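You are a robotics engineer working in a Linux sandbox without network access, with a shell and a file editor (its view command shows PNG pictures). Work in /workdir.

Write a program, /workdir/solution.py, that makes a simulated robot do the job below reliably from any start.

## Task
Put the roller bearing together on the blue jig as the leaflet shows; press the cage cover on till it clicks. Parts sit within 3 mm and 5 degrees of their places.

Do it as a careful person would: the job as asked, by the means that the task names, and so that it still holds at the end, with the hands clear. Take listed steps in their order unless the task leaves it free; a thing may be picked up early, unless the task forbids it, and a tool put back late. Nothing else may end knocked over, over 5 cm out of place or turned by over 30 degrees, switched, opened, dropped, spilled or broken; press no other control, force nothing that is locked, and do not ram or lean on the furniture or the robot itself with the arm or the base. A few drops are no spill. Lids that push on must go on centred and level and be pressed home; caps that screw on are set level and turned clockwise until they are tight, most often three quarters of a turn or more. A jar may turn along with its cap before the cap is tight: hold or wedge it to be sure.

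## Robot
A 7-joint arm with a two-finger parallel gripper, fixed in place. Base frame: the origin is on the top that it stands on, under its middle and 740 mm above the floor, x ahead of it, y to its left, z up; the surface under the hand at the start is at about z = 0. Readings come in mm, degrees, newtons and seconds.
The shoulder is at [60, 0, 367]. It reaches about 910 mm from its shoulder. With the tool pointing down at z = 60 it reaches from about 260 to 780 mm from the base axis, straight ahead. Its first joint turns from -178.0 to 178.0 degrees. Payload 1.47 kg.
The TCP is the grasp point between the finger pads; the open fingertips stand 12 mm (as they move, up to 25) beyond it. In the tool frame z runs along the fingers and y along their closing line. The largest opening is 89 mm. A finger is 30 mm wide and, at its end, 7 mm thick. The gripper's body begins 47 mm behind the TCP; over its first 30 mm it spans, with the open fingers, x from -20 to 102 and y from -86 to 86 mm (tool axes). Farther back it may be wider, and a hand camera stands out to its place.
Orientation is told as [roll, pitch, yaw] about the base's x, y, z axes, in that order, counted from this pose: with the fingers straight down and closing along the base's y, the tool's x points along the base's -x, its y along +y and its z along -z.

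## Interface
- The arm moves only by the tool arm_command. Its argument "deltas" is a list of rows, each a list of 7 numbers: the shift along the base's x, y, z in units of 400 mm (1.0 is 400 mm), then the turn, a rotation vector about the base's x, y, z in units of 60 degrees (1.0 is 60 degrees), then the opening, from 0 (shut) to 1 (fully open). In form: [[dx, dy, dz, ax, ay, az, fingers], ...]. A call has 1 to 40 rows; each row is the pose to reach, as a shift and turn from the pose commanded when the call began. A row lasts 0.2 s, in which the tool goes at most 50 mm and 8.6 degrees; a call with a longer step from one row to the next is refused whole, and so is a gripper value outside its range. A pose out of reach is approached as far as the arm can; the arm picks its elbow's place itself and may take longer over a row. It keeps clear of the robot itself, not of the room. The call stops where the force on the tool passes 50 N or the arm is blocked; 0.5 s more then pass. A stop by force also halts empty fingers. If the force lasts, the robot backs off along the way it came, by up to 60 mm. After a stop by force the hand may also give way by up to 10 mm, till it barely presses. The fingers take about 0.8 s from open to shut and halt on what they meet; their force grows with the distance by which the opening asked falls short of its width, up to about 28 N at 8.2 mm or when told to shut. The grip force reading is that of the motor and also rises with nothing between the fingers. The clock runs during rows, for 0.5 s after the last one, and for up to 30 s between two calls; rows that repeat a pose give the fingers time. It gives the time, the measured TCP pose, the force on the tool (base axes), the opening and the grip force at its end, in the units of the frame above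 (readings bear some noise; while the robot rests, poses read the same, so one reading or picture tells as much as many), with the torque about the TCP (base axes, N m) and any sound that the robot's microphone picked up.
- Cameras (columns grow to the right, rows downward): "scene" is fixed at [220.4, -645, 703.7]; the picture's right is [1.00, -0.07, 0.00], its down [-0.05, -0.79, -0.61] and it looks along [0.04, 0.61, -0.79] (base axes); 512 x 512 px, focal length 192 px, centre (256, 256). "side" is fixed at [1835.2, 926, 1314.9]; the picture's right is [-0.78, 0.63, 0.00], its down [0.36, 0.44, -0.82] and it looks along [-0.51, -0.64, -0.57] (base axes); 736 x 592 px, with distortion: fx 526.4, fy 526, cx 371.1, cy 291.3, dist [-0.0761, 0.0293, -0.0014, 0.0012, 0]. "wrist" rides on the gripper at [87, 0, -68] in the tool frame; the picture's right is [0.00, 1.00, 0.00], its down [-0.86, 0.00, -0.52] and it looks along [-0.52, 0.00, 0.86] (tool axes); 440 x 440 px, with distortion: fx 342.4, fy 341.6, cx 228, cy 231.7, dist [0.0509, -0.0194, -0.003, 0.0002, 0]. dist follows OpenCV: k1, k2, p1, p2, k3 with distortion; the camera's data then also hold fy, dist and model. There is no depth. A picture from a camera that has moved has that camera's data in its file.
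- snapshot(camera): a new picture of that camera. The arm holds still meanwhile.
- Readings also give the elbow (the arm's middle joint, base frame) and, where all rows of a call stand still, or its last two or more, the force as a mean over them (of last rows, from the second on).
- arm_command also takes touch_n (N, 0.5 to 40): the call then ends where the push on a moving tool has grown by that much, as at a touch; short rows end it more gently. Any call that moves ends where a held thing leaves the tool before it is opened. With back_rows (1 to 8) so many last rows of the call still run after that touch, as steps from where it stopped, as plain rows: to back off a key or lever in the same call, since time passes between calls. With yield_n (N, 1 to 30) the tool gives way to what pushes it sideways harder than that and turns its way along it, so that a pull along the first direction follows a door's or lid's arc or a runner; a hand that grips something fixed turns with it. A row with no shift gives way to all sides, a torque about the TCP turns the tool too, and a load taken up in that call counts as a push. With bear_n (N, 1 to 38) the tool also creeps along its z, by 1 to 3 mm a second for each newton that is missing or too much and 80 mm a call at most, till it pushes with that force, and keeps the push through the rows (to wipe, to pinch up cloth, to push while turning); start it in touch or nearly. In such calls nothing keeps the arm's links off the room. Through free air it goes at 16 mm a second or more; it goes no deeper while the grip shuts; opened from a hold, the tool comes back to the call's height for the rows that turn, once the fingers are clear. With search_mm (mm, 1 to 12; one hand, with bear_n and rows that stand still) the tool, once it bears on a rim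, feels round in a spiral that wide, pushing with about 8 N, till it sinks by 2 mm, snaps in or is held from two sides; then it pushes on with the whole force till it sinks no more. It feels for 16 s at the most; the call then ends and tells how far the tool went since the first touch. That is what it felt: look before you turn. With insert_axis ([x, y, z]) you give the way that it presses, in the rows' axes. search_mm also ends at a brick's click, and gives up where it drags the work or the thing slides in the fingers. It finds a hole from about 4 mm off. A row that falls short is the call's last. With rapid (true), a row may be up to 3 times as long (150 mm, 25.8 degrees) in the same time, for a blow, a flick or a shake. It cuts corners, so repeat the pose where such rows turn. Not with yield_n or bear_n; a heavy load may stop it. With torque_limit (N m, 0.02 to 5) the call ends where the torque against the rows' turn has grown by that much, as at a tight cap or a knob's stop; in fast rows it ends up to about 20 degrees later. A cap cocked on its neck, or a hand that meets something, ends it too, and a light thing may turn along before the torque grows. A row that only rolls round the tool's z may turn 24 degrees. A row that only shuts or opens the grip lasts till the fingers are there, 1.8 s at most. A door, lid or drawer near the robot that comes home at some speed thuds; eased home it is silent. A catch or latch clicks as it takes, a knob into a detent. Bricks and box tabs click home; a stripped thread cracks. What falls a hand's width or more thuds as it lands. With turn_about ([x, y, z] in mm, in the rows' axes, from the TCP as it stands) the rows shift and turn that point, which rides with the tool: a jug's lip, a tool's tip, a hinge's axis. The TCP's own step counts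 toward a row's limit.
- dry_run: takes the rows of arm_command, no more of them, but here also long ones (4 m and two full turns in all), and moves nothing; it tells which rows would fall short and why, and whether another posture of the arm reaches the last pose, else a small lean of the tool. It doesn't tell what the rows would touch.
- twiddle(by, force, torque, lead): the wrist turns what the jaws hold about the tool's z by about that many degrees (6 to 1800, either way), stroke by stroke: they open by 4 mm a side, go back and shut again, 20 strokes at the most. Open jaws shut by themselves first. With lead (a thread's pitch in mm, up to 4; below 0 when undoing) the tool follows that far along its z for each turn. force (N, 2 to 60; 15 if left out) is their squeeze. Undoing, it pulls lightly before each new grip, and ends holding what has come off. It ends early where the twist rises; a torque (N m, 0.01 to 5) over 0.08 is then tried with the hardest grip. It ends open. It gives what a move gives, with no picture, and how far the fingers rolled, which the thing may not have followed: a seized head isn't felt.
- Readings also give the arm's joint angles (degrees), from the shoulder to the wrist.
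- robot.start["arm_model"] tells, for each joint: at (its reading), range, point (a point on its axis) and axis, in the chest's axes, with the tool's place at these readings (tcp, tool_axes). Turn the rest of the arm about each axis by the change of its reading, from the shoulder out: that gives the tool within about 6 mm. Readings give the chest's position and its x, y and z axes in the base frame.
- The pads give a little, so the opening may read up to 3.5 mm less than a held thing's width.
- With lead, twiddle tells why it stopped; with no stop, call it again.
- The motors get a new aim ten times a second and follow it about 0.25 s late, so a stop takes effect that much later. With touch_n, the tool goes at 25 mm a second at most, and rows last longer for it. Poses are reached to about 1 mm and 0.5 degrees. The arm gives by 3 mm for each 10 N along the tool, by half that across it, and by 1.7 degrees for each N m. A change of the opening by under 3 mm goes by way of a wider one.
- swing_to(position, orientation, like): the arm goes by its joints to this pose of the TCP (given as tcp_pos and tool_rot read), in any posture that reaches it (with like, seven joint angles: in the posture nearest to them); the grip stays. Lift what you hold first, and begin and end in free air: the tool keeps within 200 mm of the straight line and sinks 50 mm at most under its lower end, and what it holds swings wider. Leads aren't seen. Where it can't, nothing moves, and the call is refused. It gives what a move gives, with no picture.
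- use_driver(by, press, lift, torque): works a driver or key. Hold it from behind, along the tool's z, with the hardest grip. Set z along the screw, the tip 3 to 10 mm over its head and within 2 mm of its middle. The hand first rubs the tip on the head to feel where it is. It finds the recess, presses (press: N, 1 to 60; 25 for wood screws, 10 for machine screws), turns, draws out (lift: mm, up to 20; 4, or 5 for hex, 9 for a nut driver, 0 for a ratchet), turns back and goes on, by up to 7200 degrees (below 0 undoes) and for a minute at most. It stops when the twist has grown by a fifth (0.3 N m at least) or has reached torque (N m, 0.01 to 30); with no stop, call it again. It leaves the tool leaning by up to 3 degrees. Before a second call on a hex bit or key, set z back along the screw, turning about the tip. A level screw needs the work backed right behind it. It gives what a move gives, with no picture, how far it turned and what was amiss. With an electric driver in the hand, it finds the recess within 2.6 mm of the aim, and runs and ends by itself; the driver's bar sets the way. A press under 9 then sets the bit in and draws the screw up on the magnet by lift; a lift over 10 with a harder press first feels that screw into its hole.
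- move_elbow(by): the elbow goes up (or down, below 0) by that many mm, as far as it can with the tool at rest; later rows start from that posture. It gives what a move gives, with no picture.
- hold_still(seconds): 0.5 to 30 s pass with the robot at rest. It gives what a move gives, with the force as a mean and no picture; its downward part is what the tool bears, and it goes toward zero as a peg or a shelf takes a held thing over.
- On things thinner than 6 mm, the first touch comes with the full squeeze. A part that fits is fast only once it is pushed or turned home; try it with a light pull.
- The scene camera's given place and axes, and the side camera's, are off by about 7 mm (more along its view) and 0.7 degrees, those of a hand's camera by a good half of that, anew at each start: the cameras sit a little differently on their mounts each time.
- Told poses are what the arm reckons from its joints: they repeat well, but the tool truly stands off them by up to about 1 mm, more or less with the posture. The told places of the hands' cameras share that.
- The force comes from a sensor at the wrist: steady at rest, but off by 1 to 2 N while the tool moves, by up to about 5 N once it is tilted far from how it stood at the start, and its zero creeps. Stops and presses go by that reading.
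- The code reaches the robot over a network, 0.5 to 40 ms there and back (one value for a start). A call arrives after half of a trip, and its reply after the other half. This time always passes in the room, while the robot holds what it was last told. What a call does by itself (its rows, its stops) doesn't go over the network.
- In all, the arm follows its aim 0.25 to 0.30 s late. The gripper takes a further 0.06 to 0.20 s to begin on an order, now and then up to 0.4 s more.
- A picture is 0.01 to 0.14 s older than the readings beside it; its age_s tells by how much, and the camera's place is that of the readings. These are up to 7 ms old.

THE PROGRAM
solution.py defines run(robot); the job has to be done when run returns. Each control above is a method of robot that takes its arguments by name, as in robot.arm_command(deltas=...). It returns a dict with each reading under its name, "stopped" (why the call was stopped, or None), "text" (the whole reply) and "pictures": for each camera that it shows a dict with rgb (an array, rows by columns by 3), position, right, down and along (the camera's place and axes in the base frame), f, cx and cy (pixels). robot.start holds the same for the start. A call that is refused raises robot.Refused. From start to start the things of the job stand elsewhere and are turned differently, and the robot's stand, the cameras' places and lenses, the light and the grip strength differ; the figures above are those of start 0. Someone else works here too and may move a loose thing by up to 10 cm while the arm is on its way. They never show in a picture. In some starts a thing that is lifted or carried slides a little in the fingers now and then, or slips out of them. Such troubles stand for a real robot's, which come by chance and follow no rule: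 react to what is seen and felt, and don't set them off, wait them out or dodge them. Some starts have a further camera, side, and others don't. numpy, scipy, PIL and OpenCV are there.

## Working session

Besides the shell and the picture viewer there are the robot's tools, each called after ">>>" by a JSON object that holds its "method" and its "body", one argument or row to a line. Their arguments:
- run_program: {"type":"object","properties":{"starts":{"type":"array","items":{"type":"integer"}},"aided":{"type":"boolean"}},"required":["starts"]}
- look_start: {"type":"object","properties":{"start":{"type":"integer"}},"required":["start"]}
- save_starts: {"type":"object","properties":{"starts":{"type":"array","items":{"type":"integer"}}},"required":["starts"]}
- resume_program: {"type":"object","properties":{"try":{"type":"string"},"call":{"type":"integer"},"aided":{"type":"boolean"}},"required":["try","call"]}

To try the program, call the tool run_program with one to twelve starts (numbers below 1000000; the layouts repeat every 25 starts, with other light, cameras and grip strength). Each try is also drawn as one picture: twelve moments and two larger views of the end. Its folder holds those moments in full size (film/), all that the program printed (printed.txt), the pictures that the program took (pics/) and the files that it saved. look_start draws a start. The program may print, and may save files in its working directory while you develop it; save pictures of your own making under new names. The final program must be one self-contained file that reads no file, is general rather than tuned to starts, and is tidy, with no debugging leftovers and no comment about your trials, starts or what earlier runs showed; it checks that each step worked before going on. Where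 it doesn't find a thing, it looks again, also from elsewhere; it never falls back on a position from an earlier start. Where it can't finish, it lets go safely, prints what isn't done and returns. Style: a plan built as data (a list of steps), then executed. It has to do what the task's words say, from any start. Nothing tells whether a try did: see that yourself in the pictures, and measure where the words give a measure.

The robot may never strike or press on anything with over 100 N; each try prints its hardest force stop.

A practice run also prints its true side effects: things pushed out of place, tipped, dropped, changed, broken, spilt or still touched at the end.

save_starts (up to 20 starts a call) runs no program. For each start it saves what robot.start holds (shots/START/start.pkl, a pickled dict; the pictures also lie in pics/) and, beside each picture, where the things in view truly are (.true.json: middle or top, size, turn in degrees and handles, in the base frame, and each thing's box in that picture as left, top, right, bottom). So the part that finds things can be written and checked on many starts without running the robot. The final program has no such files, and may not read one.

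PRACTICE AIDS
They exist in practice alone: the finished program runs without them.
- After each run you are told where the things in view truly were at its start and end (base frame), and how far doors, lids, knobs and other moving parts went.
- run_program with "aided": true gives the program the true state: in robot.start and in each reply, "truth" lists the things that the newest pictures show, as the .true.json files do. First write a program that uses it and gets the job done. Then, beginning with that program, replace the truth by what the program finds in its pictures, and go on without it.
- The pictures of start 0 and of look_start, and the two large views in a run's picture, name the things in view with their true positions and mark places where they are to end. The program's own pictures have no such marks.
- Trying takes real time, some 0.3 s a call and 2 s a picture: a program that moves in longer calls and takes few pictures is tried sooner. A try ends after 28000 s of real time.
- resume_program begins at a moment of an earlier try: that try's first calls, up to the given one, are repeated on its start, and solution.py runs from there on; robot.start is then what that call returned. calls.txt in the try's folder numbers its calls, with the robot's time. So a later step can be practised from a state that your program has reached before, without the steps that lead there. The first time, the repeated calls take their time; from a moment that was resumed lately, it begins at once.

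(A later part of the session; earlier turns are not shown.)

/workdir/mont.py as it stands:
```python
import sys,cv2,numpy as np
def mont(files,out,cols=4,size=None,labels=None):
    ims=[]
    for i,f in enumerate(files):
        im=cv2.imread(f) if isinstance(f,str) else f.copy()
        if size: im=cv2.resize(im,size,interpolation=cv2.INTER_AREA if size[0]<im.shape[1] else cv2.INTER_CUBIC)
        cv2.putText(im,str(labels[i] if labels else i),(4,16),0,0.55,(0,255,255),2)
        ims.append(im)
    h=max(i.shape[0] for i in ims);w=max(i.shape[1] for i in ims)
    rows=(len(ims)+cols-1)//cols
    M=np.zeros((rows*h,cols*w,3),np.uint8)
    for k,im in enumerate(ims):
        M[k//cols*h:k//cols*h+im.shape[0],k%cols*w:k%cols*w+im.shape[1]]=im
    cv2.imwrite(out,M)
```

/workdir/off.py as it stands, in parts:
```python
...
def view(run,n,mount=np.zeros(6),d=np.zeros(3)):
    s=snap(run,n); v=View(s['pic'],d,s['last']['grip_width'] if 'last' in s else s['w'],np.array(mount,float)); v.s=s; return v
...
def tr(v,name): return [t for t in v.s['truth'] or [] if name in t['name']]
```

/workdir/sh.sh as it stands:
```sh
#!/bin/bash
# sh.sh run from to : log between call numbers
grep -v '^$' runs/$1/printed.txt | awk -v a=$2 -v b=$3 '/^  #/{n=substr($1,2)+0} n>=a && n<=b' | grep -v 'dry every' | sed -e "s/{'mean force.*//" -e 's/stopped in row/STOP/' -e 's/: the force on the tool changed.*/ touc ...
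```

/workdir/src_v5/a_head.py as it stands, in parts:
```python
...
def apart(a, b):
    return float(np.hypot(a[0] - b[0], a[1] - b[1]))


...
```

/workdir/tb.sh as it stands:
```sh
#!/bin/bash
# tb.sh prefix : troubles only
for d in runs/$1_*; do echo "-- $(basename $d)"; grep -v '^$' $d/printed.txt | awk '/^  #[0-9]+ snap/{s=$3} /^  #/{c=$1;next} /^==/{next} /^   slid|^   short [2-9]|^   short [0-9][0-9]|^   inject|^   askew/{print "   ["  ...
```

>>> {"method": "run_program", "body": {
  "starts": [446,425,426,427,428,429,430,431,433,434],
  "aided": true
}}

```text
start 446: the program ran to its end; ended at 639 s after 547 calls; force stops 0; side effects: none; picture: runs/035_start446/film.png
truly, at the start (base frame, mm): flat steel ring middle [588.0, -280.0, 21.0], turned -15.0 degrees; pronged cage middle [188.0, -23.0, 11.0], turned 59.0 degrees; ribbed inner ring middle [506.0, -100.0, 11.0], turned 7.0 degrees; large outer ring middle [773.0, -134.0, 14.0], turned 4.0 degrees; bearing roller middle [409.0, -116.0, 9.0], turned -23.0 degrees; bearing roller middle [462.0, -385.0, 9.0], turned 32.0 degrees; bearing roller middle [306.0, -400.0, 9.0], turned -71.0 degrees; bearing roller middle [208.0, -281.0, 13.0], turned -3.0 degrees; bearing roller middle [264.0, -457.0, 9.0], turned -170.0 degrees; bearing roller middle [394.0, -65.0, 9.0], turned -73.0 degrees; bearing roller middle [204.0, -456.0, 9.0], turned 85.0 degrees; bearing roller middle [314.0, -98.0, 9.0], turned -75.0 degrees; cage cover middle [699.0, -310.0, 20.0], turned -15.0 degrees; leaflet middle [518.0, 89.0, 133.0], turned 2.0 degrees
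truly, at the end (base frame, mm): flat steel ring middle [449.0, -240.0, 25.0], turned -45.0 degrees; pronged cage middle [448.0, -240.0, 33.0], turned 90.0 degrees; ribbed inner ring middle [449.0, -240.0, 38.0], turned -23.0 degrees; large outer ring middle [449.0, -240.0, 36.0], turned -54.0 degrees; bearing roller middle [422.0, -214.0, 36.0], turned 53.0 degrees; bearing roller middle [448.0, -203.0, 36.0], turned 77.0 degrees; bearing roller middle [412.0, -240.0, 36.0], turned -103.0 degrees; bearing roller middle [486.0, -240.0, 36.0], turned -33.0 degrees; bearing roller middle [448.0, -278.0, 36.0], turned -106.0 degrees; bearing roller middle [422.0, -266.0, 36.0], turned -59.0 degrees; bearing roller middle [475.0, -267.0, 36.0], turned -17.0 degrees; bearing roller middle [475.0, -214.0, 36.0], turned -103.0 degrees; cage cover middle [448.0, -240.0, 47.0], turned -41.0 degrees; shallow tray middle [225.0, -256.0, 6.0], turned 0.0 degrees; leaflet middle [518.0, 89.0, 133.0], turned 2.0 degrees; ring rest middle [651.0, -297.0, 9.0], turned -15.0 degrees

start 425: the program ran to its end; ended at 572 s after 482 calls; force stops 0; side effects: none; picture: runs/035_start425/film.png
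truly, at the start (base frame, mm): flat steel ring middle [342.0, 58.0, 21.0], turned -166.0 degrees; pronged cage middle [683.0, 149.0, 11.0], turned 43.0 degrees; ribbed inner ring middle [472.0, -74.0, 11.0], turned -85.0 degrees; large outer ring middle [429.0, -281.0, 14.0], turned -41.0 degrees; bearing roller middle [443.0, 249.0, 9.0], turned 141.0 degrees; bearing roller middle [617.0, 483.0, 9.0], turned 20.0 degrees; bearing roller middle [399.0, 187.0, 9.0], turned 133.0 degrees; bearing roller middle [615.0, 38.0, 9.0], turned -5.0 degrees; bearing roller middle [827.0, 205.0, 9.0], turned 84.0 degrees; bearing roller middle [771.0, 275.0, 9.0], turned -79.0 degrees; bearing roller middle [579.0, 61.0, 9.0], turned 32.0 degrees; bearing roller middle [596.0, 303.0, 13.0], turned 133.0 degrees; cage cover middle [230.0, 30.0, 20.0], turned -166.0 degrees; ring rest middle [279.0, 42.0, 9.0], turned -166.0 degrees
truly, at the end (base frame, mm): flat steel ring middle [502.0, 135.0, 25.0], turned 178.0 degrees; pronged cage middle [501.0, 135.0, 33.0], turned 44.0 degrees; ribbed inner ring middle [502.0, 135.0, 38.0], turned -69.0 degrees; large outer ring middle [501.0, 135.0, 36.0], turned 5.0 degrees; bearing roller middle [475.0, 109.0, 36.0], turned 65.0 degrees; bearing roller middle [476.0, 162.0, 36.0], turned 17.0 degrees; bearing roller middle [539.0, 134.0, 36.0], turned 176.0 degrees; bearing roller middle [502.0, 172.0, 36.0], turned 23.0 degrees; bearing roller middle [528.0, 161.0, 36.0], turned -9.0 degrees; bearing roller middle [500.0, 98.0, 36.0], turned -37.0 degrees; bearing roller middle [465.0, 136.0, 36.0], turned 166.0 degrees; bearing roller middle [527.0, 108.0, 36.0], turned 145.0 degrees; cage cover middle [501.0, 135.0, 47.0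], turned -160.0 degrees; ring rest middle [279.0, 42.0, 9.0], turned -166.0 degrees; shallow tray middle [649.0, 305.0, 6.0], turned -135.0 degrees; leaflet middle [729.0, -124.0, 133.0], turned -136.0 degrees

start 426: the program ran to its end; ended at 420 s after 360 calls; force stops 0; side effects: rb roller is still touched; picture: runs/035_start426/film.png
truly, at the start (base frame, mm): flat steel ring middle [614.0, -258.0, 21.0], turned 1.0 degrees; pronged cage middle [325.0, -104.0, 11.0], turned -83.0 degrees; ribbed inner ring middle [458.0, -386.0, 11.0], turned 164.0 degrees; large outer ring middle [672.0, -107.0, 14.0], turned -66.0 degrees; bearing roller middle [337.0, -350.0, 9.0], turned -146.0 degrees; bearing roller middle [410.0, -123.0, 9.0], turned -40.0 degrees; bearing roller middle [228.0, -427.0, 9.0], turned -42.0 degrees; bearing roller middle [509.0, -126.0, 9.0], turned -179.0 degrees; bearing roller middle [232.0, -155.0, 9.0], turned -114.0 degrees; bearing roller middle [354.0, -408.0, 9.0], turned -173.0 degrees; bearing roller middle [285.0, -256.0, 13.0], turned 45.0 degrees; cage cover middle [729.0, -256.0, 20.0], turned 1.0 degrees; leaflet middle [453.0, 92.0, 133.0], turned -2.0 degrees
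truly, at the end (base frame, mm): flat steel ring middle [450.0, -241.0, 25.0], turned -44.0 degrees; pronged cage middle [451.0, -240.0, 33.0], turned -90.0 degrees; ribbed inner ring middle [458.0, -386.0, 11.0], turned 164.0 degrees; large outer ring middle [672.0, -107.0, 14.0], turned -66.0 degrees; bearing roller middle [227.0, -163.0, 66.0], turned -54.0 degrees; bearing roller middle [226.0, -290.0, 13.0], turned 119.0 degrees; cage cover middle [729.0, -256.0, 20.0], turned 1.0 degrees; shallow tray middle [201.0, -260.0, 6.0], turned -3.0 degrees; leaflet middle [453.0, 92.0, 133.0], turned -2.0 degrees

start 427: the program ran to its end; ended at 573 s after 476 calls; force stops 0; side effects: none; picture: runs/035_start427/film.png
truly, at the start (base frame, mm): flat steel ring middle [667.0, 232.0, 21.0], turned 37.0 degrees; pronged cage middle [417.0, 217.0, 11.0], turned 134.0 degrees; ribbed inner ring middle [535.0, 351.0, 11.0], turned -157.0 degrees; large outer ring middle [672.0, 459.0, 14.0], turned 49.0 degrees; bearing roller middle [234.0, 90.0, 9.0], turned 132.0 degrees; bearing roller middle [607.0, 43.0, 9.0], turned -122.0 degrees; bearing roller middle [294.0, 8.0, 9.0], turned 60.0 degrees; bearing roller middle [632.0, -41.0, 9.0], turned -154.0 degrees; bearing roller middle [452.0, -249.0, 9.0], turned 167.0 degrees; bearing roller middle [402.0, -95.0, 13.0], turned -123.0 degrees; bearing roller middle [318.0, -20.0, 9.0], turned 19.0 degrees; cage cover middle [759.0, 301.0, 20.0], turned 37.0 degrees; shallow tray middle [376.0, -58.0, 6.0], turned 45.0 degrees; ring rest middle [719.0, 271.0, 9.0], turned 37.0 degrees; leaflet middle [288.0, 346.0, 133.0], turned 48.0 degrees
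truly, at the end (base frame, mm): flat steel ring middle [523.0, 113.0, 25.0], turned 6.0 degrees; pronged cage middle [524.0, 113.0, 33.0], turned 90.0 degrees; ribbed inner ring middle [524.0, 113.0, 38.0], turned 155.0 degrees; large outer ring middle [524.0, 114.0, 36.0], turned 21.0 degrees; bearing roller middle [524.0, 76.0, 36.0], turned -79.0 degrees; bearing roller middle [486.0, 113.0, 36.0], turned -62.0 degrees; bearing roller middle [498.0, 87.0, 36.0], turned 149.0 degrees; bearing roller middle [498.0, 139.0, 36.0], turned 95.0 degrees; cage cover middle [524.0, 113.0, 47.0], turned 45.0 degrees; shallow tray middle [379.0, -54.0, 6.0], turned 45.0 degrees; leaflet middle [288.0, 346.0, 133.0], turned 48.0 degrees; ring rest middle [719.0, 271.0, 9.0], turned 37.0 degrees

start 428: the program ran to its end; ended at 528 s after 460 calls; force stops 0; side effects: none; picture: runs/035_start428/film.png
truly, at the start (base frame, mm): flat steel ring middle [563.0, 77.0, 21.0], turned 18.0 degrees; pronged cage middle [225.0, 355.0, 11.0], turned -122.0 degrees; ribbed inner ring middle [502.0, 358.0, 11.0], turned -130.0 degrees; large outer ring middle [699.0, 402.0, 14.0], turned 96.0 degrees; bearing roller middle [318.0, 326.0, 9.0], turned -168.0 degrees; bearing roller middle [269.0, 36.0, 9.0], turned 98.0 degrees; bearing roller middle [317.0, 108.0, 9.0], turned -98.0 degrees; bearing roller middle [350.0, 72.0, 9.0], turned 2.0 degrees; bearing roller middle [386.0, 361.0, 9.0], turned 77.0 degrees; cage cover middle [672.0, 113.0, 20.0], turned 18.0 degrees; shallow tray middle [163.0, 211.0, 6.0], turned -5.0 degrees; ring rest middle [624.0, 98.0, 9.0], turned 18.0 degrees
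truly, at the end (base frame, mm): flat steel ring middle [400.0, 210.0, 25.0], turned 48.0 degrees; pronged cage middle [400.0, 209.0, 33.0], turned -91.0 degrees; ribbed inner ring middle [400.0, 209.0, 38.0], turned -130.0 degrees; large outer ring middle [399.0, 210.0, 36.0], turned -173.0 degrees; bearing roller middle [400.0, 246.0, 36.0], turned 82.0 degrees; bearing roller middle [437.0, 208.0, 36.0], turned -57.0 degrees; bearing roller middle [426.0, 235.0, 36.0], turned -14.0 degrees; bearing roller middle [425.0, 183.0, 36.0], turned 75.0 degrees; cage cover middle [400.0, 209.0, 47.0], turned 107.0 degrees; shallow tray middle [163.0, 211.0, 6.0], turned -5.0 degrees; ring rest middle [624.0, 98.0, 9.0], turned 18.0 degrees; leaflet middle [385.0, 544.0, 133.0], turned -1.0 degrees

start 429: the program ran to its end; ended at 708 s after 627 calls; force stops 0; side effects: none; picture: runs/035_start429/film.png
truly, at the start (base frame, mm): flat steel ring middle [655.0, 271.0, 21.0], turned 49.0 degrees; pronged cage middle [251.0, 129.0, 11.0], turned 0.0 degrees; ribbed inner ring middle [522.0, 314.0, 11.0], turned -90.0 degrees; large outer ring middle [571.0, 443.0, 14.0], turned 137.0 degrees; bearing roller middle [581.0, 72.0, 9.0], turned -156.0 degrees; bearing roller middle [419.0, 234.0, 9.0], turned 82.0 degrees; bearing roller middle [554.0, 35.0, 9.0], turned -23.0 degrees; bearing roller middle [723.0, 157.0, 9.0], turned 145.0 degrees; bearing roller middle [366.0, 190.0, 9.0], turned 154.0 degrees; bearing roller middle [494.0, -134.0, 9.0], turned 48.0 degrees; bearing roller middle [308.0, 27.0, 13.0], turned 114.0 degrees; bearing roller middle [361.0, 254.0, 9.0], turned -24.0 degrees; cage cover middle [730.0, 359.0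, 20.0], turned 49.0 degrees; leaflet middle [300.0, 436.0, 133.0], turned 43.0 degrees; ring rest middle [697.0, 321.0, 9.0], turned 49.0 degrees
truly, at the end (base frame, mm): flat steel ring middle [524.0, 184.0, 25.0], turned 22.0 degrees; pronged cage middle [525.0, 183.0, 33.0], turned -23.0 degrees; ribbed inner ring middle [524.0, 184.0, 38.0], turned -128.0 degrees; large outer ring middle [525.0, 184.0, 36.0], turned 146.0 degrees; bearing roller middle [510.0, 149.0, 36.0], turned -150.0 degrees; bearing roller middle [559.0, 197.0, 36.0], turned 10.0 degrees; bearing roller middle [490.0, 169.0, 36.0], turned 45.0 degrees; bearing roller middle [538.0, 149.0, 36.0], turned 145.0 degrees; bearing roller middle [490.0, 198.0, 36.0], turned -170.0 degrees; bearing roller middle [539.0, 218.0, 36.0], turned 38.0 degrees; bearing roller middle [559.0, 169.0, 36.0], turned 167.0 degrees; bearing roller middle [511.0, 218.0, 36.0], turned -47.0 degrees; cage cover middle [525.0, 183.0, 47.0], turned -39.0 degrees; shallow tray middle [360.0, 20.0, 6.0], turned 48.0 degrees; leaflet middle [300.0, 436.0, 133.0], turned 43.0 degrees; ring rest middle [698.0, 320.0, 9.0], turned 49.0 degrees

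start 430: the program ran to its end; ended at 563 s after 469 calls; force stops 0; side effects: none; picture: runs/035_start430/film.png
truly, at the start (base frame, mm): flat steel ring middle [641.0, 300.0, 21.0], turned 11.0 degrees; pronged cage middle [293.0, 234.0, 11.0], turned 113.0 degrees; ribbed inner ring middle [522.0, 379.0, 11.0], turned -113.0 degrees; large outer ring middle [590.0, 549.0, 14.0], turned 77.0 degrees; bearing roller middle [552.0, 128.0, 9.0], turned -77.0 degrees; bearing roller middle [406.0, 379.0, 9.0], turned -92.0 degrees; bearing roller middle [388.0, 264.0, 9.0], turned 143.0 degrees; bearing roller middle [608.0, 159.0, 9.0], turned -59.0 degrees; cage cover middle [753.0, 323.0, 20.0], turned 11.0 degrees; leaflet middle [255.0, 452.0, 133.0], turned 45.0 degrees; ring rest middle [704.0, 313.0, 9.0], turned 11.0 degrees; shallow tray middle [354.0, 39.0, 6.0], turned 42.0 degrees
truly, at the end (base frame, mm): flat steel ring middle [488.0, 220.0, 25.0], turned 41.0 degrees; pronged cage middle [489.0, 220.0, 33.0], turned 135.0 degrees; ribbed inner ring middle [489.0, 220.0, 38.0], turned -113.0 degrees; large outer ring middle [488.0, 220.0, 36.0], turned 109.0 degrees; bearing roller middle [452.0, 220.0, 36.0], turned 58.0 degrees; bearing roller middle [489.0, 183.0, 36.0], turned -93.0 degrees; bearing roller middle [463.0, 246.0, 36.0], turned 143.0 degrees; bearing roller middle [463.0, 193.0, 36.0], turned -119.0 degrees; cage cover middle [489.0, 220.0, 47.0], turned 4.0 degrees; shallow tray middle [354.0, 39.0, 6.0], turned 42.0 degrees; leaflet middle [255.0, 452.0, 133.0], turned 45.0 degrees; ring rest middle [704.0, 313.0, 9.0], turned 11.0 degrees

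start 431: the program ran to its end; ended at 532 s after 447 calls; force stops 0; side effects: none; picture: runs/035_start431/film.png
truly, at the start (base frame, mm): flat steel ring middle [628.0, 228.0, 21.0], turned -4.0 degrees; pronged cage middle [252.0, 364.0, 11.0], turned 0.0 degrees; ribbed inner ring middle [448.0, 436.0, 11.0], turned 91.0 degrees; large outer ring middle [676.0, 377.0, 14.0], turned 20.0 degrees; bearing roller middle [356.0, 146.0, 9.0], turned 140.0 degrees; bearing roller middle [544.0, 150.0, 9.0], turned 156.0 degrees; bearing roller middle [521.0, 374.0, 9.0], turned -84.0 degrees; cage cover middle [742.0, 221.0, 20.0], turned -4.0 degrees; shallow tray middle [225.0, 243.0, 6.0], turned 0.0 degrees; ring rest middle [693.0, 224.0, 9.0], turned -4.0 degrees
truly, at the end (base frame, mm): flat steel ring middle [451.0, 260.0, 25.0], turned 28.0 degrees; pronged cage middle [451.0, 259.0, 33.0], turned 0.0 degrees; ribbed inner ring middle [451.0, 260.0, 38.0], turned -173.0 degrees; large outer ring middle [451.0, 260.0, 36.0], turned 65.0 degrees; bearing roller middle [424.0, 286.0, 36.0], turned 155.0 degrees; bearing roller middle [414.0, 259.0, 36.0], turned 149.0 degrees; bearing roller middle [451.0, 223.0, 36.0], turned 144.0 degrees; bearing roller middle [477.0, 233.0, 36.0], turned -59.0 degrees; bearing roller middle [425.0, 232.0, 36.0], turned -97.0 degrees; cage cover middle [451.0, 259.0, 47.0], turned 34.0 degrees; shallow tray middle [225.0, 243.0, 6.0], turned 0.0 degrees; ring rest middle [693.0, 224.0, 9.0], turned -4.0 degrees; leaflet middle [466.0, 599.0, 133.0], turned -2.0 degrees

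start 433: the program ran to its end; ended at 542 s after 460 calls; force stops 0; side effects: none; picture: runs/035_start433/film.png
truly, at the start (base frame, mm): flat steel ring middle [645.0, 177.0, 21.0], turned 45.0 degrees; pronged cage middle [234.0, 3.0, 11.0], turned -143.0 degrees; ribbed inner ring middle [591.0, 4.0, 11.0], turned -85.0 degrees; large outer ring middle [598.0, 373.0, 14.0], turned -120.0 degrees; bearing roller middle [475.0, -217.0, 9.0], turned 141.0 degrees; bearing roller middle [381.0, 178.0, 9.0], turned -123.0 degrees; bearing roller middle [588.0, 107.0, 9.0], turned 176.0 degrees; bearing roller middle [392.0, -221.0, 9.0], turned -143.0 degrees; cage cover middle [726.0, 258.0, 20.0], turned 45.0 degrees; leaflet middle [288.0, 345.0, 133.0], turned 46.0 degrees; ring rest middle [691.0, 223.0, 9.0], turned 45.0 degrees
truly, at the end (base frame, mm): flat steel ring middle [488.0, 78.0, 25.0], turned 13.0 degrees; pronged cage middle [489.0, 77.0, 33.0], turned -135.0 degrees; ribbed inner ring middle [488.0, 78.0, 38.0], turned -70.0 degrees; large outer ring middle [488.0, 78.0, 36.0], turned -152.0 degrees; bearing roller middle [489.0, 115.0, 36.0], turned 172.0 degrees; bearing roller middle [489.0, 41.0, 36.0], turned 131.0 degrees; bearing roller middle [515.0, 103.0, 36.0], turned -140.0 degrees; bearing roller middle [526.0, 77.0, 36.0], turned -149.0 degrees; bearing roller middle [515.0, 51.0, 36.0], turned -5.0 degrees; cage cover middle [489.0, 77.0, 47.0], turned 23.0 degrees; shallow tray middle [328.0, -95.0, 6.0], turned 46.0 degrees; leaflet middle [288.0, 345.0, 133.0], turned 46.0 degrees; ring rest middle [691.0, 223.0, 9.0], turned 45.0 degrees

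start 434: the program ran to its end; ended at 594 s after 500 calls; force stops 0; side effects: none; picture: runs/035_start434/film.png
truly, at the start (base frame, mm): flat steel ring middle [254.0, 251.0, 21.0], turned -90.0 degrees; pronged cage middle [407.0, 749.0, 11.0], turned -72.0 degrees; ribbed inner ring middle [136.0, 448.0, 11.0], turned -55.0 degrees; large outer ring middle [395.0, 154.0, 14.0], turned 22.0 degrees; bearing roller middle [365.0, 573.0, 9.0], turned 80.0 degrees; bearing roller middle [402.0, 626.0, 9.0], turned 68.0 degrees; bearing roller middle [88.0, 778.0, 9.0], turned -35.0 degrees; bearing roller middle [378.0, 523.0, 9.0], turned -166.0 degrees; bearing roller middle [132.0, 643.0, 9.0], turned 177.0 degrees; bearing roller middle [383.0, 405.0, 9.0], turned 177.0 degrees; bearing roller middle [141.0, 357.0, 9.0], turned -119.0 degrees; bearing roller middle [154.0, 567.0, 9.0], turned 109.0 degrees; cage cover middle [254.0, 136.0, 20.0], turned -90.0 degrees; ring rest middle [254.0, 186.0, 9.0], turned -90.0 degrees
truly, at the end (base frame, mm): flat steel ring middle [260.0, 450.0, 25.0], turned -60.0 degrees; pronged cage middle [261.0, 449.0, 33.0], turned 180.0 degrees; ribbed inner ring middle [260.0, 450.0, 38.0], turned -40.0 degrees; large outer ring middle [260.0, 450.0, 36.0], turned 52.0 degrees; bearing roller middle [235.0, 476.0, 36.0], turned 63.0 degrees; bearing roller middle [261.0, 487.0, 36.0], turned -10.0 degrees; bearing roller middle [235.0, 423.0, 36.0], turned 10.0 degrees; bearing roller middle [223.0, 450.0, 36.0], turned -123.0 degrees; bearing roller middle [261.0, 412.0, 36.0], turned 86.0 degrees; bearing roller middle [298.0, 449.0, 36.0], turned -139.0 degrees; bearing roller middle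 [286.0, 423.0, 36.0], turned -149.0 degrees; bearing roller middle [288.0, 476.0, 36.0], turned 169.0 degrees; cage cover middle [261.0, 449.0, 47.0], turned -68.0 degrees; ring rest middle [254.0, 186.0, 9.0], turned -90.0 degrees; shallow tray middle [243.0, 675.0, 6.0], turned -90.0 degrees; leaflet middle [595.0, 469.0, 133.0], turned -89.0 degrees
```

```bash
cd /workdir; ./tb.sh 035 170; grep -n 'in a pocket:' runs/035_start426/printed.txt | head -3
```

```text
-- 035_start425
-- 035_start426
   [#135 s41] stand roller 1 in a pocket: the part slipped out of the fingers
   [#232 s59] stand roller 4 in a pocket: the part slipped out of the fingers
   [#304 s73] stand roller 6 in a pocket: the part slipped out of the fingers
   [#331 s79] stand roller 6 in a pocket: a finger met something on its way round the roller
   [#360 s85] stand roller 6 in a pocket: there is no free place for the roller
   [#360 s85] stand roller 6 in a pocket: there is no free place for the roller
   [#360 s85] stand roller 6 in a pocket: there is no free place for the roller
   [#360 s85] stand roller 6 in a pocket: there is no free place for the roller
   [#360 s85] stand roller 6 in a pocket: there is no free place for the roller
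   [#360 s85] stand roller 6 in a pocket: there is no free place for the roller
   [#360 s85] Not done: stand roller 6 in a pocket; stand roller 7 in a pocket; stand roller 8 in a pocket; lower the inner ring between the rollers; press the cage cover
   [#360 s85] take the hand away: there is no free place for the roller
   [#360 s85] take the hand away: there is no free place for the roller
   [#360 s85] take the hand away: there is no free place for the roller
   [#360 s85] take the hand away: there is no free place for the roller
   [#360 s85] take the hand away: there is no free place for the roller
   [#360 s85] take the hand away: there is no free place for the roller
   [#360 s85] take the hand away: there is no free place for the roller
   [#360 s85] take the hand away: there is no free place for the roller
-- 035_start427
   [#350 s78]   askew ribbed inner ring [([489.4, 321.8, 19.2, 0.0, -0.0, 0.0], 0.92)]
-- 035_start428
   [#378 s79] press the cage cover on: the part slipped out of the fingers
   [#393 s83]   askew cage cover [([585.4, 171.0, 7.9, -6.9, -4.6, 0.0], 0.96)]
-- 035_start429
   [#146 s42]   short 5.6
   [#169 s46]   short 6.2
   [#191 s50]   short 5.9
   [#214 s54]   short 15.1
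   [#220 s55]   short 15.0
   [#226 s56]   short 16.51
   [#233 s57]   short 5.59
   [#330 s73]   short 6.7
   [#369 s80] press the cage cover on: the part slipped out of the fingers
   [#384 s84]   askew cage cover [([732.4, 356.8, 21.2, 2.5, 0.7, 0.0], 0.9)]
   [#423 s89]   short 2.6
   [#431 s90]   short 2.3
   [#439 s91]   short 3.2
   [#446 s92]   short 2.49
   [#453 s93]   short 4.39
   [#457 s94]   slid [-0.05  1.69 -1.24] [-1.1  0.6] 0.8
   [#461 s94]   short 2.94
   [#465 s95]   slid [-0.1   1.3  -0.21] [0.1 3.1] 0.98
   [#469 s95]   short 4.33
   [#473 s96]   slid [-0.05  0.14 -0.02] [-0.4  5. ] 0.99
   [#480 s96] press the cage cover on: the cage cover doesn't go in as it is held
   [#502 s100]   short 2.8
   [#506 s101]   slid [ 0.09  0.11 -0.51] [0.5 3.7] 0.99
   [#508 s101]   short 3.02
   [#512 s102]   slid [ 0.03  0.03 -0.1 ] [0.9 3.7] 0.99
   [#519 s102] press the cage cover on: the cage cover doesn't go in as it is held
   [#540 s106]   short 3.0
   [#544 s107]   slid [ 0.1   0.16 -0.27] [0.1 4. ] 1.0
   [#551 s107] press the cage cover on: the cage cover doesn't go in as it is held
   [#572 s111]   short 2.8
-- 035_start430
   [#357 s76]   short 14.2
-- 035_start431
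   [#170 s46]   short 5.4
   [#281 s65] stand roller 7 in a pocket: the part slipped out of the fingers
   [#338 s76]   short 6.8
   [#358 s79] lower the inner ring between the rollers: the part slipped out of the fingers
-- 035_start433
-- 035_start434
   [#142 s40]   slid [-0.64 -0.26  4.61] [-0.1 -0.4] 0.83
   [#292 s67]   slid [-0.   -0.14  1.39] [0.  0.1] 1.0
   [#446 s92] lower the outer ring over the rollers: the part slipped out of the fingers
   [#460 s96]   askew large outer ring []
-- 035_start446
   [#303 s67] stand roller 7 in a pocket: the part slipped out of the fingers
   [#441 s89] press the cage cover on: the part slipped out of the fingers
   [#456 s93]   askew cage cover [([608.4, -164.7, 2.8, -0.2, -3.0, 0.0], 0.97)]
   [#467 s95] press the cage cover on: the part slipped out of the fingers
   [#482 s99]   askew cage cover [([608.7, -165.1, 2.7, 0.0, 0.0, 0.0], 0.97)]
151:stand roller 1 in a pocket: the part slipped out of the fingers
269:stand roller 4 in a pocket: the part slipped out of the fingers
356:stand roller 6 in a pocket: the part slipped out of the fingers
```

```bash
cd /workdir; ./sh.sh 035_start426 290 360 190 | grep -v 'no free place'
```

```text
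  #290 4  t342.1 [413.8 -240.1 82.4] [0.1 0.1 89.3] F[0.2 -0.4 -0.6] w24.2 g0.1 J[-9 24 -22 137 22 23 40]  
  #292 4  t343.5 [448.4 -200.4 157.4] [0.1 -0.3 91.7] F[0.2 -0.3 -0.4] w24.2 g0.1 J[1 12 -28 135 10 35 53]  
  #293 snap 71
   cage [ 0.7  -0.15 -0.14] 0.85
== stand roller 6 in a pocket
  #294 1  t344.5 [448.4 -200.4 157.3] [0.1 -0.3 91.7] F[0.3 -0.2 -0.7] w30.0 g0.0 J[1 12 -28 135 10 35 53]  
  #297 9  t347.4 [579.9 -387.7 141.7] [0.2 -0.2 149.8] F[0.1 -0.3 -0.2] w30.0 g0.1 J[-27 48 -14 79 12 55 -13]  
  #298 snap 72
  #299 5  t349.1 [579.6 -387.9 62.9] [0.2 -0.1 149.7] F[0.1 -0.1 -0.2] w30.0 g0.1 J[-28 56 -12 78 13 47 -14]  
  #300 snap 73
   pin roller [-0.4 -0.   0. ] [17.5  0.   0. ] 0.88
  #301 4  t350.4 [579.6 -388.2 45.6] [0.2 -0.1 149.7] F[0.1 -0.3 0.0] w30.0 g0.1 J[-28 58 -12 77 14 46 -14]  
  #302 5 {'touch_n': 4.0} t352.0 [579.4 -387.8 34.8] [0.2 -0.1 149.7] F[0.5 -0.6 -0.2] w30.0 g0.0 J[-28 60 -11 76 14 45 -14]  
  #303 1  t353.3 [579.4 -387.8 34.8] [0.2 -0.1 149.7] F[0.5 -0.2 -0.4] w17.2 g27.8 J[-28 60 -11 76 14 45 -14]  
  #304 7  t355.3 [579.3 -388.5 90.2] [0.2 -0.1 149.7] F[0.2 -0.3 -0.4] w0.0 g21.9 J[-28 53 -12 78 13 50 -13] STOP 7: the held thing left the tool; the commanded pose is  
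stand roller 6 in a pocket: the part slipped out of the fingers
  #305 1  t356.8 [579.4 -388.6 90.3] [0.2 -0.1 149.7] F[0.4 -0.4 -0.5] w8.2 g0.1 J[-28 53 -12 78 13 50 -13]  
  #307 8  t359.8 [414.4 -223.1 158.2] [0.0 0.0 154.7] F[0.3 -0.3 -0.2] w8.2 g0.1 J[-16 8 -16 139 4 33 -10]  
  #308 snap 74
   cage [ 0.64 -0.24 -0.15] 0.88
  #309 1  t361.4 [414.4 -223.1 158.1] [0.0 0.0 155.0] F[0.3 -0.4 -0.2] w88.9 g0.0 J[-16 8 -16 139 4 33 -10]  
  #311 9  t363.8 [509.4 -410.8 300.7] [0.3 30.9 137.6] F[0.7 -0.7 -0.5] w88.9 g0.0 J[-22 12 -20 120 11 18 -8]  
  #312 snap 75
  #314 3  t364.9 [547.4 -364.4 300.9] [0.2 30.9 143.4] F[0.3 -0.7 -0.6] w88.9 g0.1 J[-19 12 -18 120 9 18 -7]  
  #315 snap 76
  #317 3  t366.1 [580.9 -314.7 300.9] [0.2 30.9 149.0] F[0.5 -0.8 -0.3] w88.9 g0.0 J[-15 12 -16 120 8 18 -6]  
  #318 snap 77
  #319 1  t371.9 [580.7 -315.0 300.9] [0.2 30.9 149.0] F[0.2 -0.2 -0.7] w30.4 g0.0 J[-15 12 -16 120 8 18 -6]  
  #322 12  t375.7 [224.9 -289.3 142.5] [0.1 0.1 120.0] F[0.1 -0.4 -0.2] w30.4 g0.0 J[-27 -4 -34 157 -5 26 4]  
  #323 snap 78
  #326 14  t379.4 [193.4 -309.3 134.0] [-0.1 -17.9 28.6] F[0.4 -0.5 -0.4] w30.4 g0.0 J[-34 3 -40 152 35 35 48]  
  #327 snap 79
  #328 5  t381.1 [214.4 -295.7 62.7] [0.0 -17.9 28.7] F[0.8 -0.5 -0.4] w30.4 g0.0 J[-36 20 -29 148 64 31 28]  
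  #329 4  t382.4 [218.3 -294.1 49.3] [0.0 -17.9 28.7] F[0.6 -0.5 -0.5] w30.4 g0.1 J[-37 23 -26 147 68 30 25]  
  #330 4  t383.8 [218.4 -293.6 48.3] [0.0 -17.9 28.7] F[0.4 -0.4 -0.3] w30.4 g0.1 J[-37 23 -26 147 68 30 25]  
  #331 7 {'touch_n': 4.0} t385.5 [221.9 -292.3 38.8] [-0.1 -17.9 28.7] F[0.7 0.0 0.2] w30.4 g0.0 J[-38 25 -25 146 71 30 22] STOP 6 touch
stand roller 6 in a pocket: a finger met something on its way round the roller
  #332 6  t387.2 [212.0 -297.0 84.9] [0.0 -17.9 28.7] F[0.5 -0.3 -0.6] w30.4 g0.1 J[-34 15 -32 150 56 31 34]  
  #334 9  t389.8 [470.5 -204.5 157.2] [0.2 0.1 60.1] F[0.0 -0.5 -0.2] w30.4 g0.0 J[0 16 -26 130 12 36 85]  
  #335 snap 80
   cage [ 0.88 -0.25 -0.38] 0.85
  #336 1  t391.2 [470.3 -204.6 157.2] [0.2 0.1 60.1] F[0.2 -0.4 -0.4] w88.9 g0.1 J[0 16 -26 130 12 36 85]  
  #338 13  t394.4 [509.1 -411.1 299.6] [0.3 30.9 137.7] F[0.7 -0.5 -0.7] w88.9 g0.0 J[-25 12 -18 120 9 17 -6]  
  #339 snap 81
  #341 3  t395.6 [547.9 -364.1 300.4] [-0.2 31.1 143.2] F[0.5 -0.4 -0.3] w88.9 g0.1 J[-22 12 -15 120 9 17 -6]  
  #342 snap 82
  #344 3  t396.7 [580.9 -314.9 299.9] [0.3 30.9 148.9] F[0.5 -0.4 -0.9] w88.9 g0.1 J[-18 12 -13 120 6 17 -4]  
  #345 snap 83
  #346 1  t402.1 [580.9 -314.8 299.8] [0.2 30.9 148.8] F[0.6 -0.4 -0.3] w30.0 g0.1 J[-18 12 -13 120 6 17 -4]  
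  #349 13  t406.0 [213.5 -178.3 142.1] [0.1 0.2 120.1] F[0.3 -0.4 -0.2] w30.0 g0.0 J[-32 -25 -24 175 -21 29 24]  
  #350 snap 84
  #353 15  t409.8 [252.2 -144.7 122.6] [0.0 -26.0 -142.8] F[0.3 -0.5 -0.5] w30.0 g0.1 J[-6 -5 -17 163 -37 42 -28]  
  #354 snap 85
  #355 5  t411.5 [223.7 -166.3 56.1] [-0.1 -26.1 -144.0] F[0.5 0.0 -0.2] w30.0 g0.1 J[-10 13 -22 162 -52 25 -17]  
  #356 4  t412.8 [219.3 -169.9 43.4] [-0.1 -26.1 -144.0] F[0.7 -0.3 0.0] w30.0 g0.0 J[-10 17 -24 162 -56 21 -14]  
  #357 4  t414.2 [219.0 -169.8 42.8] [-0.1 -26.1 -144.0] F[0.5 -0.1 -0.1] w30.0 g0.0 J[-10 17 -24 162 -56 21 -14]  
  #358 7 {'touch_n': 4.0} t416.4 [212.7 -174.2 29.0] [-0.1 -26.1 -143.5] F[0.6 -0.2 0.2] w30.0 g0.1 J[-10 22 -26 160 -61 17 -10] STOP 7 touch
  #359 1  t417.6 [213.0 -174.2 29.3] [0.0 -26.1 -143.5] F[0.6 -0.3 1.3] w17.2 g28.2 J[-10 22 -26 160 -61 17 -10]  
  #360 7  t419.5 [230.4 -160.3 87.2] [-0.1 -26.1 -143.5] F[0.3 -0.2 -1.0] w17.2 g28.2 J[-9 3 -21 164 -46 32 -23]  
Not done: stand roller 6 in a pocket; stand roller 7 in a pocket; stand roller 8 in a pocket; lower the inner ring between the rollers; press the cage cover on; make sure that the cover has 
cpu 77.3
```

```bash
cd /workdir; cat pv.py; python - <<'E'
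from off import *
run='035_start426'
for n in (1,22,75,76,77,78,79,84,85):
    v=view(run,n); print(n,[(t['centre'],t['tilt'],t['yaw']) for t in tr(v,'roller') if apart(t['centre'],(450,-240))>45])
E
python pv.py 035_start426:76,78,79,82,84,85
```

```text
import sys,pickle,cv2
from mont import mont
ims=[];L=[]
for a in sys.argv[1:]:
    run,ns=a.split(':')
    for n in ns.split(','):
        s=pickle.load(open(f'/workdir/runs/{run}/snap_{n}.pkl','rb')); ims.append(s['pic']['rgb'][:,:,::-1].copy()); L.append(f'{run[-8:]} {n}')
mont(ims,'v/a.png',min(4,len(ims)),labels=L)
1 [([337.0, -350.0, 9.0], 0, -146.0), ([228.0, -427.0, 9.0], 0, -42.0), ([232.0, -155.0, 9.0], 0, -114.0), ([354.0, -408.0, 9.0], 0, -173.0), ([285.0, -256.0, 13.0], 0, 45.0)]
22 [([337.0, -350.0, 9.0], 0, -146.0), ([410.0, -123.0, 9.0], 0, -40.0), ([228.0, -427.0, 9.0], 0, -42.0), ([509.0, -126.0, 9.0], 0, -179.0), ([232.0, -155.0, 9.0], 0, -114.0), ([354.0, -408.0, 9.0], 0, -173.0), ([285.0, -256.0, 13.0], 0, 45.0)]
75 [([209.0, -176.0, 9.0], 90, -53.0), ([226.0, -290.0, 13.0], 90, 119.0), ([575.0, -390.0, 9.0], 0, 140.0)]
76 [([209.0, -176.0, 9.0], 90, -53.0), ([226.0, -290.0, 13.0], 90, 119.0), ([575.0, -390.0, 9.0], 0, 140.0)]
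77 [([209.0, -176.0, 9.0], 90, -53.0), ([226.0, -290.0, 13.0], 90, 119.0), ([575.0, -390.0, 9.0], 0, 140.0)]
78 [([209.0, -176.0, 9.0], 90, -53.0), ([226.0, -290.0, 13.0], 90, 119.0)]
79 [([209.0, -176.0, 9.0], 90, -53.0), ([226.0, -290.0, 13.0], 90, 119.0), ([575.0, -390.0, 9.0], 0, 140.0)]
84 [([209.0, -176.0, 9.0], 90, -53.0), ([226.0, -290.0, 13.0], 90, 119.0)]
85 [([209.0, -176.0, 9.0], 90, -53.0), ([226.0, -290.0, 13.0], 90, 119.0)]
```

View /workdir/v/a.png

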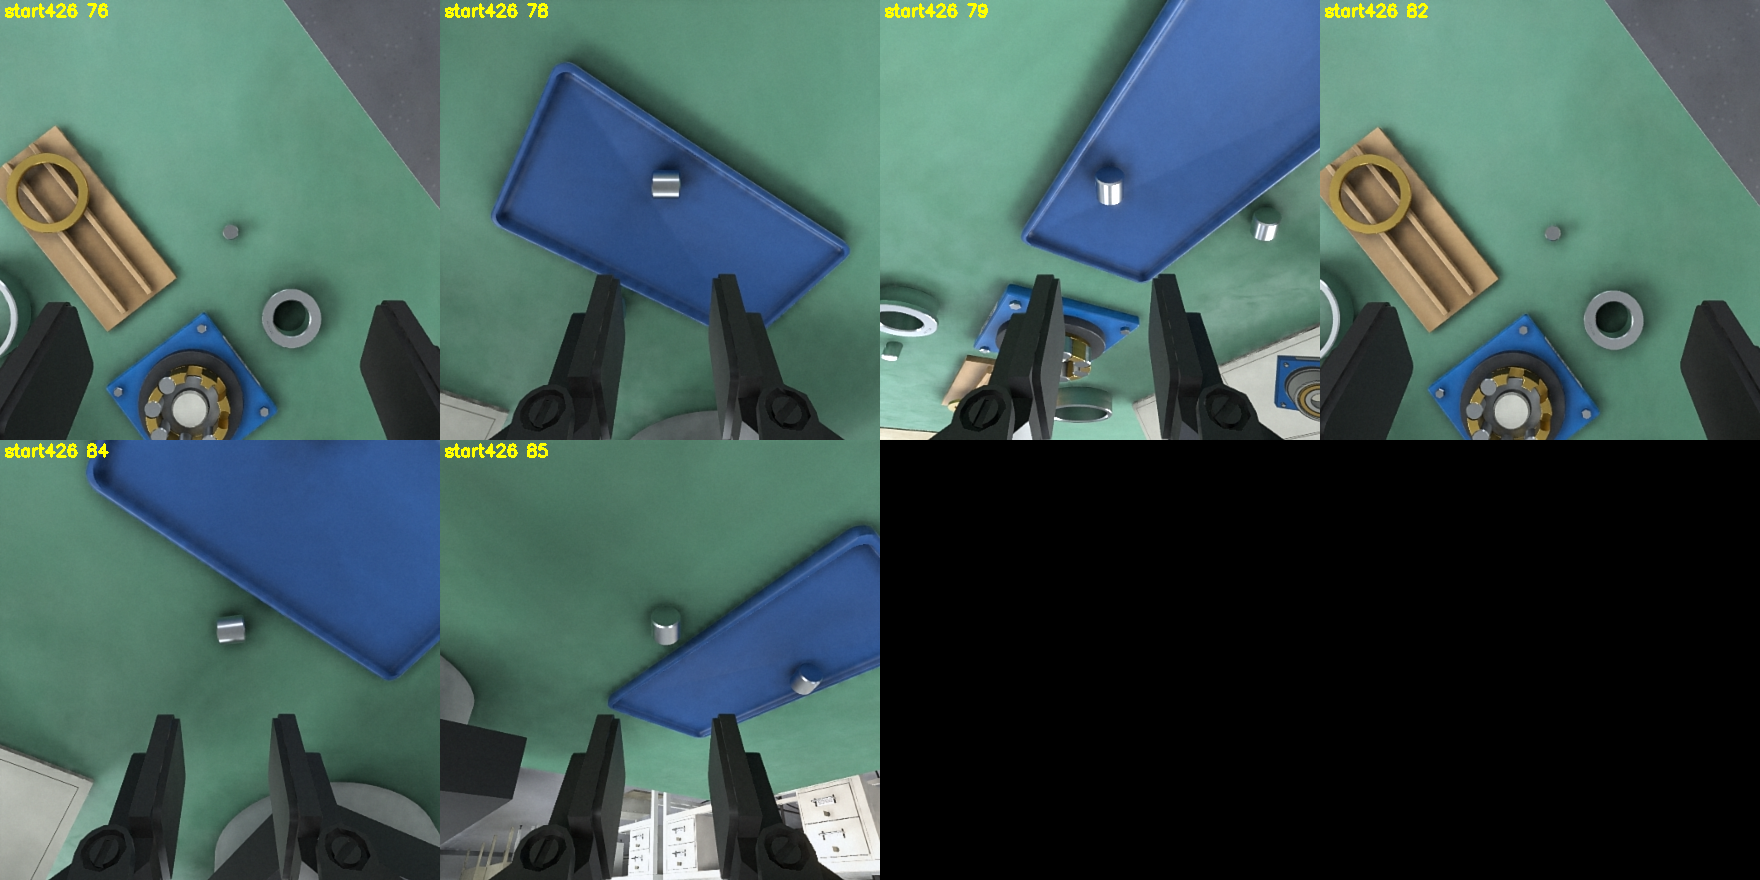

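```bash
cd /workdir; ./sh.sh 035_start429 100 235 160 | grep -v '^  #[0-9]* [0-9]*  t' | cut -c1-150
```

```text
  #103 snap 35
   seated flat steel ring [0.05 0.08 0.  ] 0.8
== set the cage round it
  #108 snap 36
  #110 snap 37
   pin pronged cage [-0.3  0.3 -0. ] [22.1 -0.   0. ] 0.82
  #114 8 {'touch_n': 4.0} t151.3 [249.6 128.4 21.5] [0.2 0.2 -134.4] F[-0.1 0.0 -0.2] w88.8 g0.0 J[36 22 -3 172 -3 -14 -9]  
  #119 snap 38
   hold pronged cage [-0.47  0.35  0.  ] 0.65
  #123 5 {'touch_n': 7} t163.7 [522.8 184.1 43.3] [0.2 0.1 -157.2] F[-0.1 0.2 -2.4] w85.6 g28.0 J[24 36 -2 121 2 23 -3] STOP 5 touch
   short -0.2
  #128 snap 39
   seated pronged cage [ 1.36  0.26 -0.15] 0.77
== stand roller 1 in a pocket
  #133 snap 40
  #135 snap 41
   pin roller [-0.8 -0.3  0. ] [21.1  0.   0. ] 0.79
  #138 5 {'touch_n': 4.0} t179.1 [306.4 26.3 38.9] [-0.1 0.1 -164.8] F[0.0 0.0 -0.1] w30.0 g0.1 J[5 16 3 170 6 -6 -14]  
  #143 snap 42
   hold roller [-0.18 -0.23  0.  ] 1.0
   cage [ 1.42  0.34 -0.43] 0.61
  #145 4 {'touch_n': 5} t187.8 [558.4 169.0 74.2] [0.0 -0.2 -112.9] F[-0.7 0.0 -0.1] w17.2 g28.0 J[15 35 4 115 -4 31 -45]  
  #146 7 {'touch_n': 7} t189.4 [558.7 169.3 67.5] [0.0 -0.1 -112.9] F[-0.4 0.2 -0.7] w17.2 g27.6 J[15 36 4 114 -4 30 -45] STOP 6 touch
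   short 5.6
  #151 snap 43
   cage [1.56 0.27 0.39] 0.79
== stand roller 2 in a pocket
  #156 snap 44
  #158 snap 45
   pin roller [-1.   0.2  0. ] [17.1  0.   0. ] 0.79
  #160 5 {'touch_n': 4.0} t203.1 [418.3 232.9 34.3] [-0.3 0.1 179.8] F[-0.1 0.1 -0.2] w30.0 g0.1 J[32 30 1 136 -2 14 34]  
  #165 snap 46
   hold roller [-0.97  0.14  0.  ] 0.81
   cage [1.53 0.05 0.68] 0.68
  #168 4 {'touch_n': 5} t213.1 [558.8 197.6 73.0] [-0.2 0.1 113.7] F[-0.9 1.0 -0.9] w17.2 g27.8 J[33 37 -11 112 13 32 79]  
  #169 7 {'touch_n': 7} t214.8 [558.8 197.7 67.6] [-0.2 0.1 113.7] F[-0.7 0.1 0.4] w17.2 g28.1 J[33 38 -11 112 13 31 79] STOP 5 touch
   short 6.2
  #174 snap 47
   cage [ 1.53 -0.49 -0.16] 0.77
== stand roller 3 in a pocket
  #179 snap 48
  #181 snap 49
   pin roller [-0.8  0.3  0. ] [17.1  0.   0. ] 0.81
  #183 5 {'touch_n': 4.0} t228.5 [493.3 -133.9 35.0] [0.1 0.0 165.0] F[-0.5 -0.3 0.2] w30.0 g0.1 J[-4 33 -10 130 18 18 -16]  
  #188 snap 50
   hold roller [-0.53  0.5   0.  ] 0.95
   cage [ 1.37 -0.34  0.2 ] 0.79
  #190 4 {'touch_n': 5} t237.4 [538.9 218.0 73.7] [0.1 -0.1 157.8] F[-0.5 0.8 -0.7] w17.2 g28.1 J[36 36 -11 114 12 31 38]  
  #191 7 {'touch_n': 7} t239.1 [539.5 218.0 67.6] [0.1 0.0 157.8] F[-1.3 0.2 0.4] w17.2 g27.9 J[35 36 -11 114 13 30 38] STOP 5 touch
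   short 5.9
  #196 snap 51
   cage [ 1.67 -0.17 -1.51] 0.72
== stand roller 4 in a pocket
  #201 snap 52
  #203 snap 53
   pin roller [-0.5 -0.8  0. ] [17.1  0.   0. ] 0.8
  #207 5 {'touch_n': 4.0} t255.7 [359.3 253.2 34.3] [0.2 -0.1 -134.6] F[0.0 0.0 -0.1] w29.6 g0.0 J[41 27 -1 143 0 10 -5]  
  #212 snap 54
   hold roller [-0.27  0.47  0.  ] 0.87
   cage [ 1.7   0.34 -1.15] 0.66
  #214 4 {'touch_n': 5} t263.6 [510.4 218.8 76.6] [-0.1 -0.5 -158.6] F[0.0 0.2 -0.6] w17.6 g27.8 J[34 32 -7 120 8 29 -2] STOP 4 touch
   short 15.1
  #218 snap 55
   hold roller [ 0.   -0.21  0.  ] 0.95
   cage [ 1.91  0.46 -1.94] 0.74
  #220 4 {'touch_n': 5} t268.9 [511.0 219.4 76.5] [-0.1 -0.5 -159.3] F[-0.3 -0.1 -0.5] w17.6 g28.1 J[34 32 -7 120 8 29 -1] STOP 4 touch
   short 15.0
  #224 snap 56
   hold roller [ 0.15  0.03 -0.  ] 0.96
   cage [ 1.89  0.56 -2.81] 0.62
  #226 4 {'touch_n': 5} t274.0 [512.4 219.9 78.0] [-0.1 -0.4 -160.0] F[-0.4 -0.3 0.4] w17.6 g28.2 J[34 32 -7 120 8 29 0] STOP 4 touch
   short 16.51
  #230 snap 57
   hold roller [-0.25  0.17  0.  ] 0.87
   cage [ 1.82  0.75 -2.71] 0.75
  #232 4 {'touch_n': 5} t279.2 [510.5 219.8 73.4] [-0.1 -0.4 -160.0] F[0.3 -0.1 -0.6] w17.6 g28.4 J[34 32 -7 120 8 28 0]  
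  #233 7 {'touch_n': 7} t280.9 [509.8 219.2 67.1] [-0.2 -0.4 -160.0] F[-0.5 0.6 -0.1] w17.6 g28.0 J[33 33 -7 120 8 28 0] STOP 6 touch
   short 5.59
```

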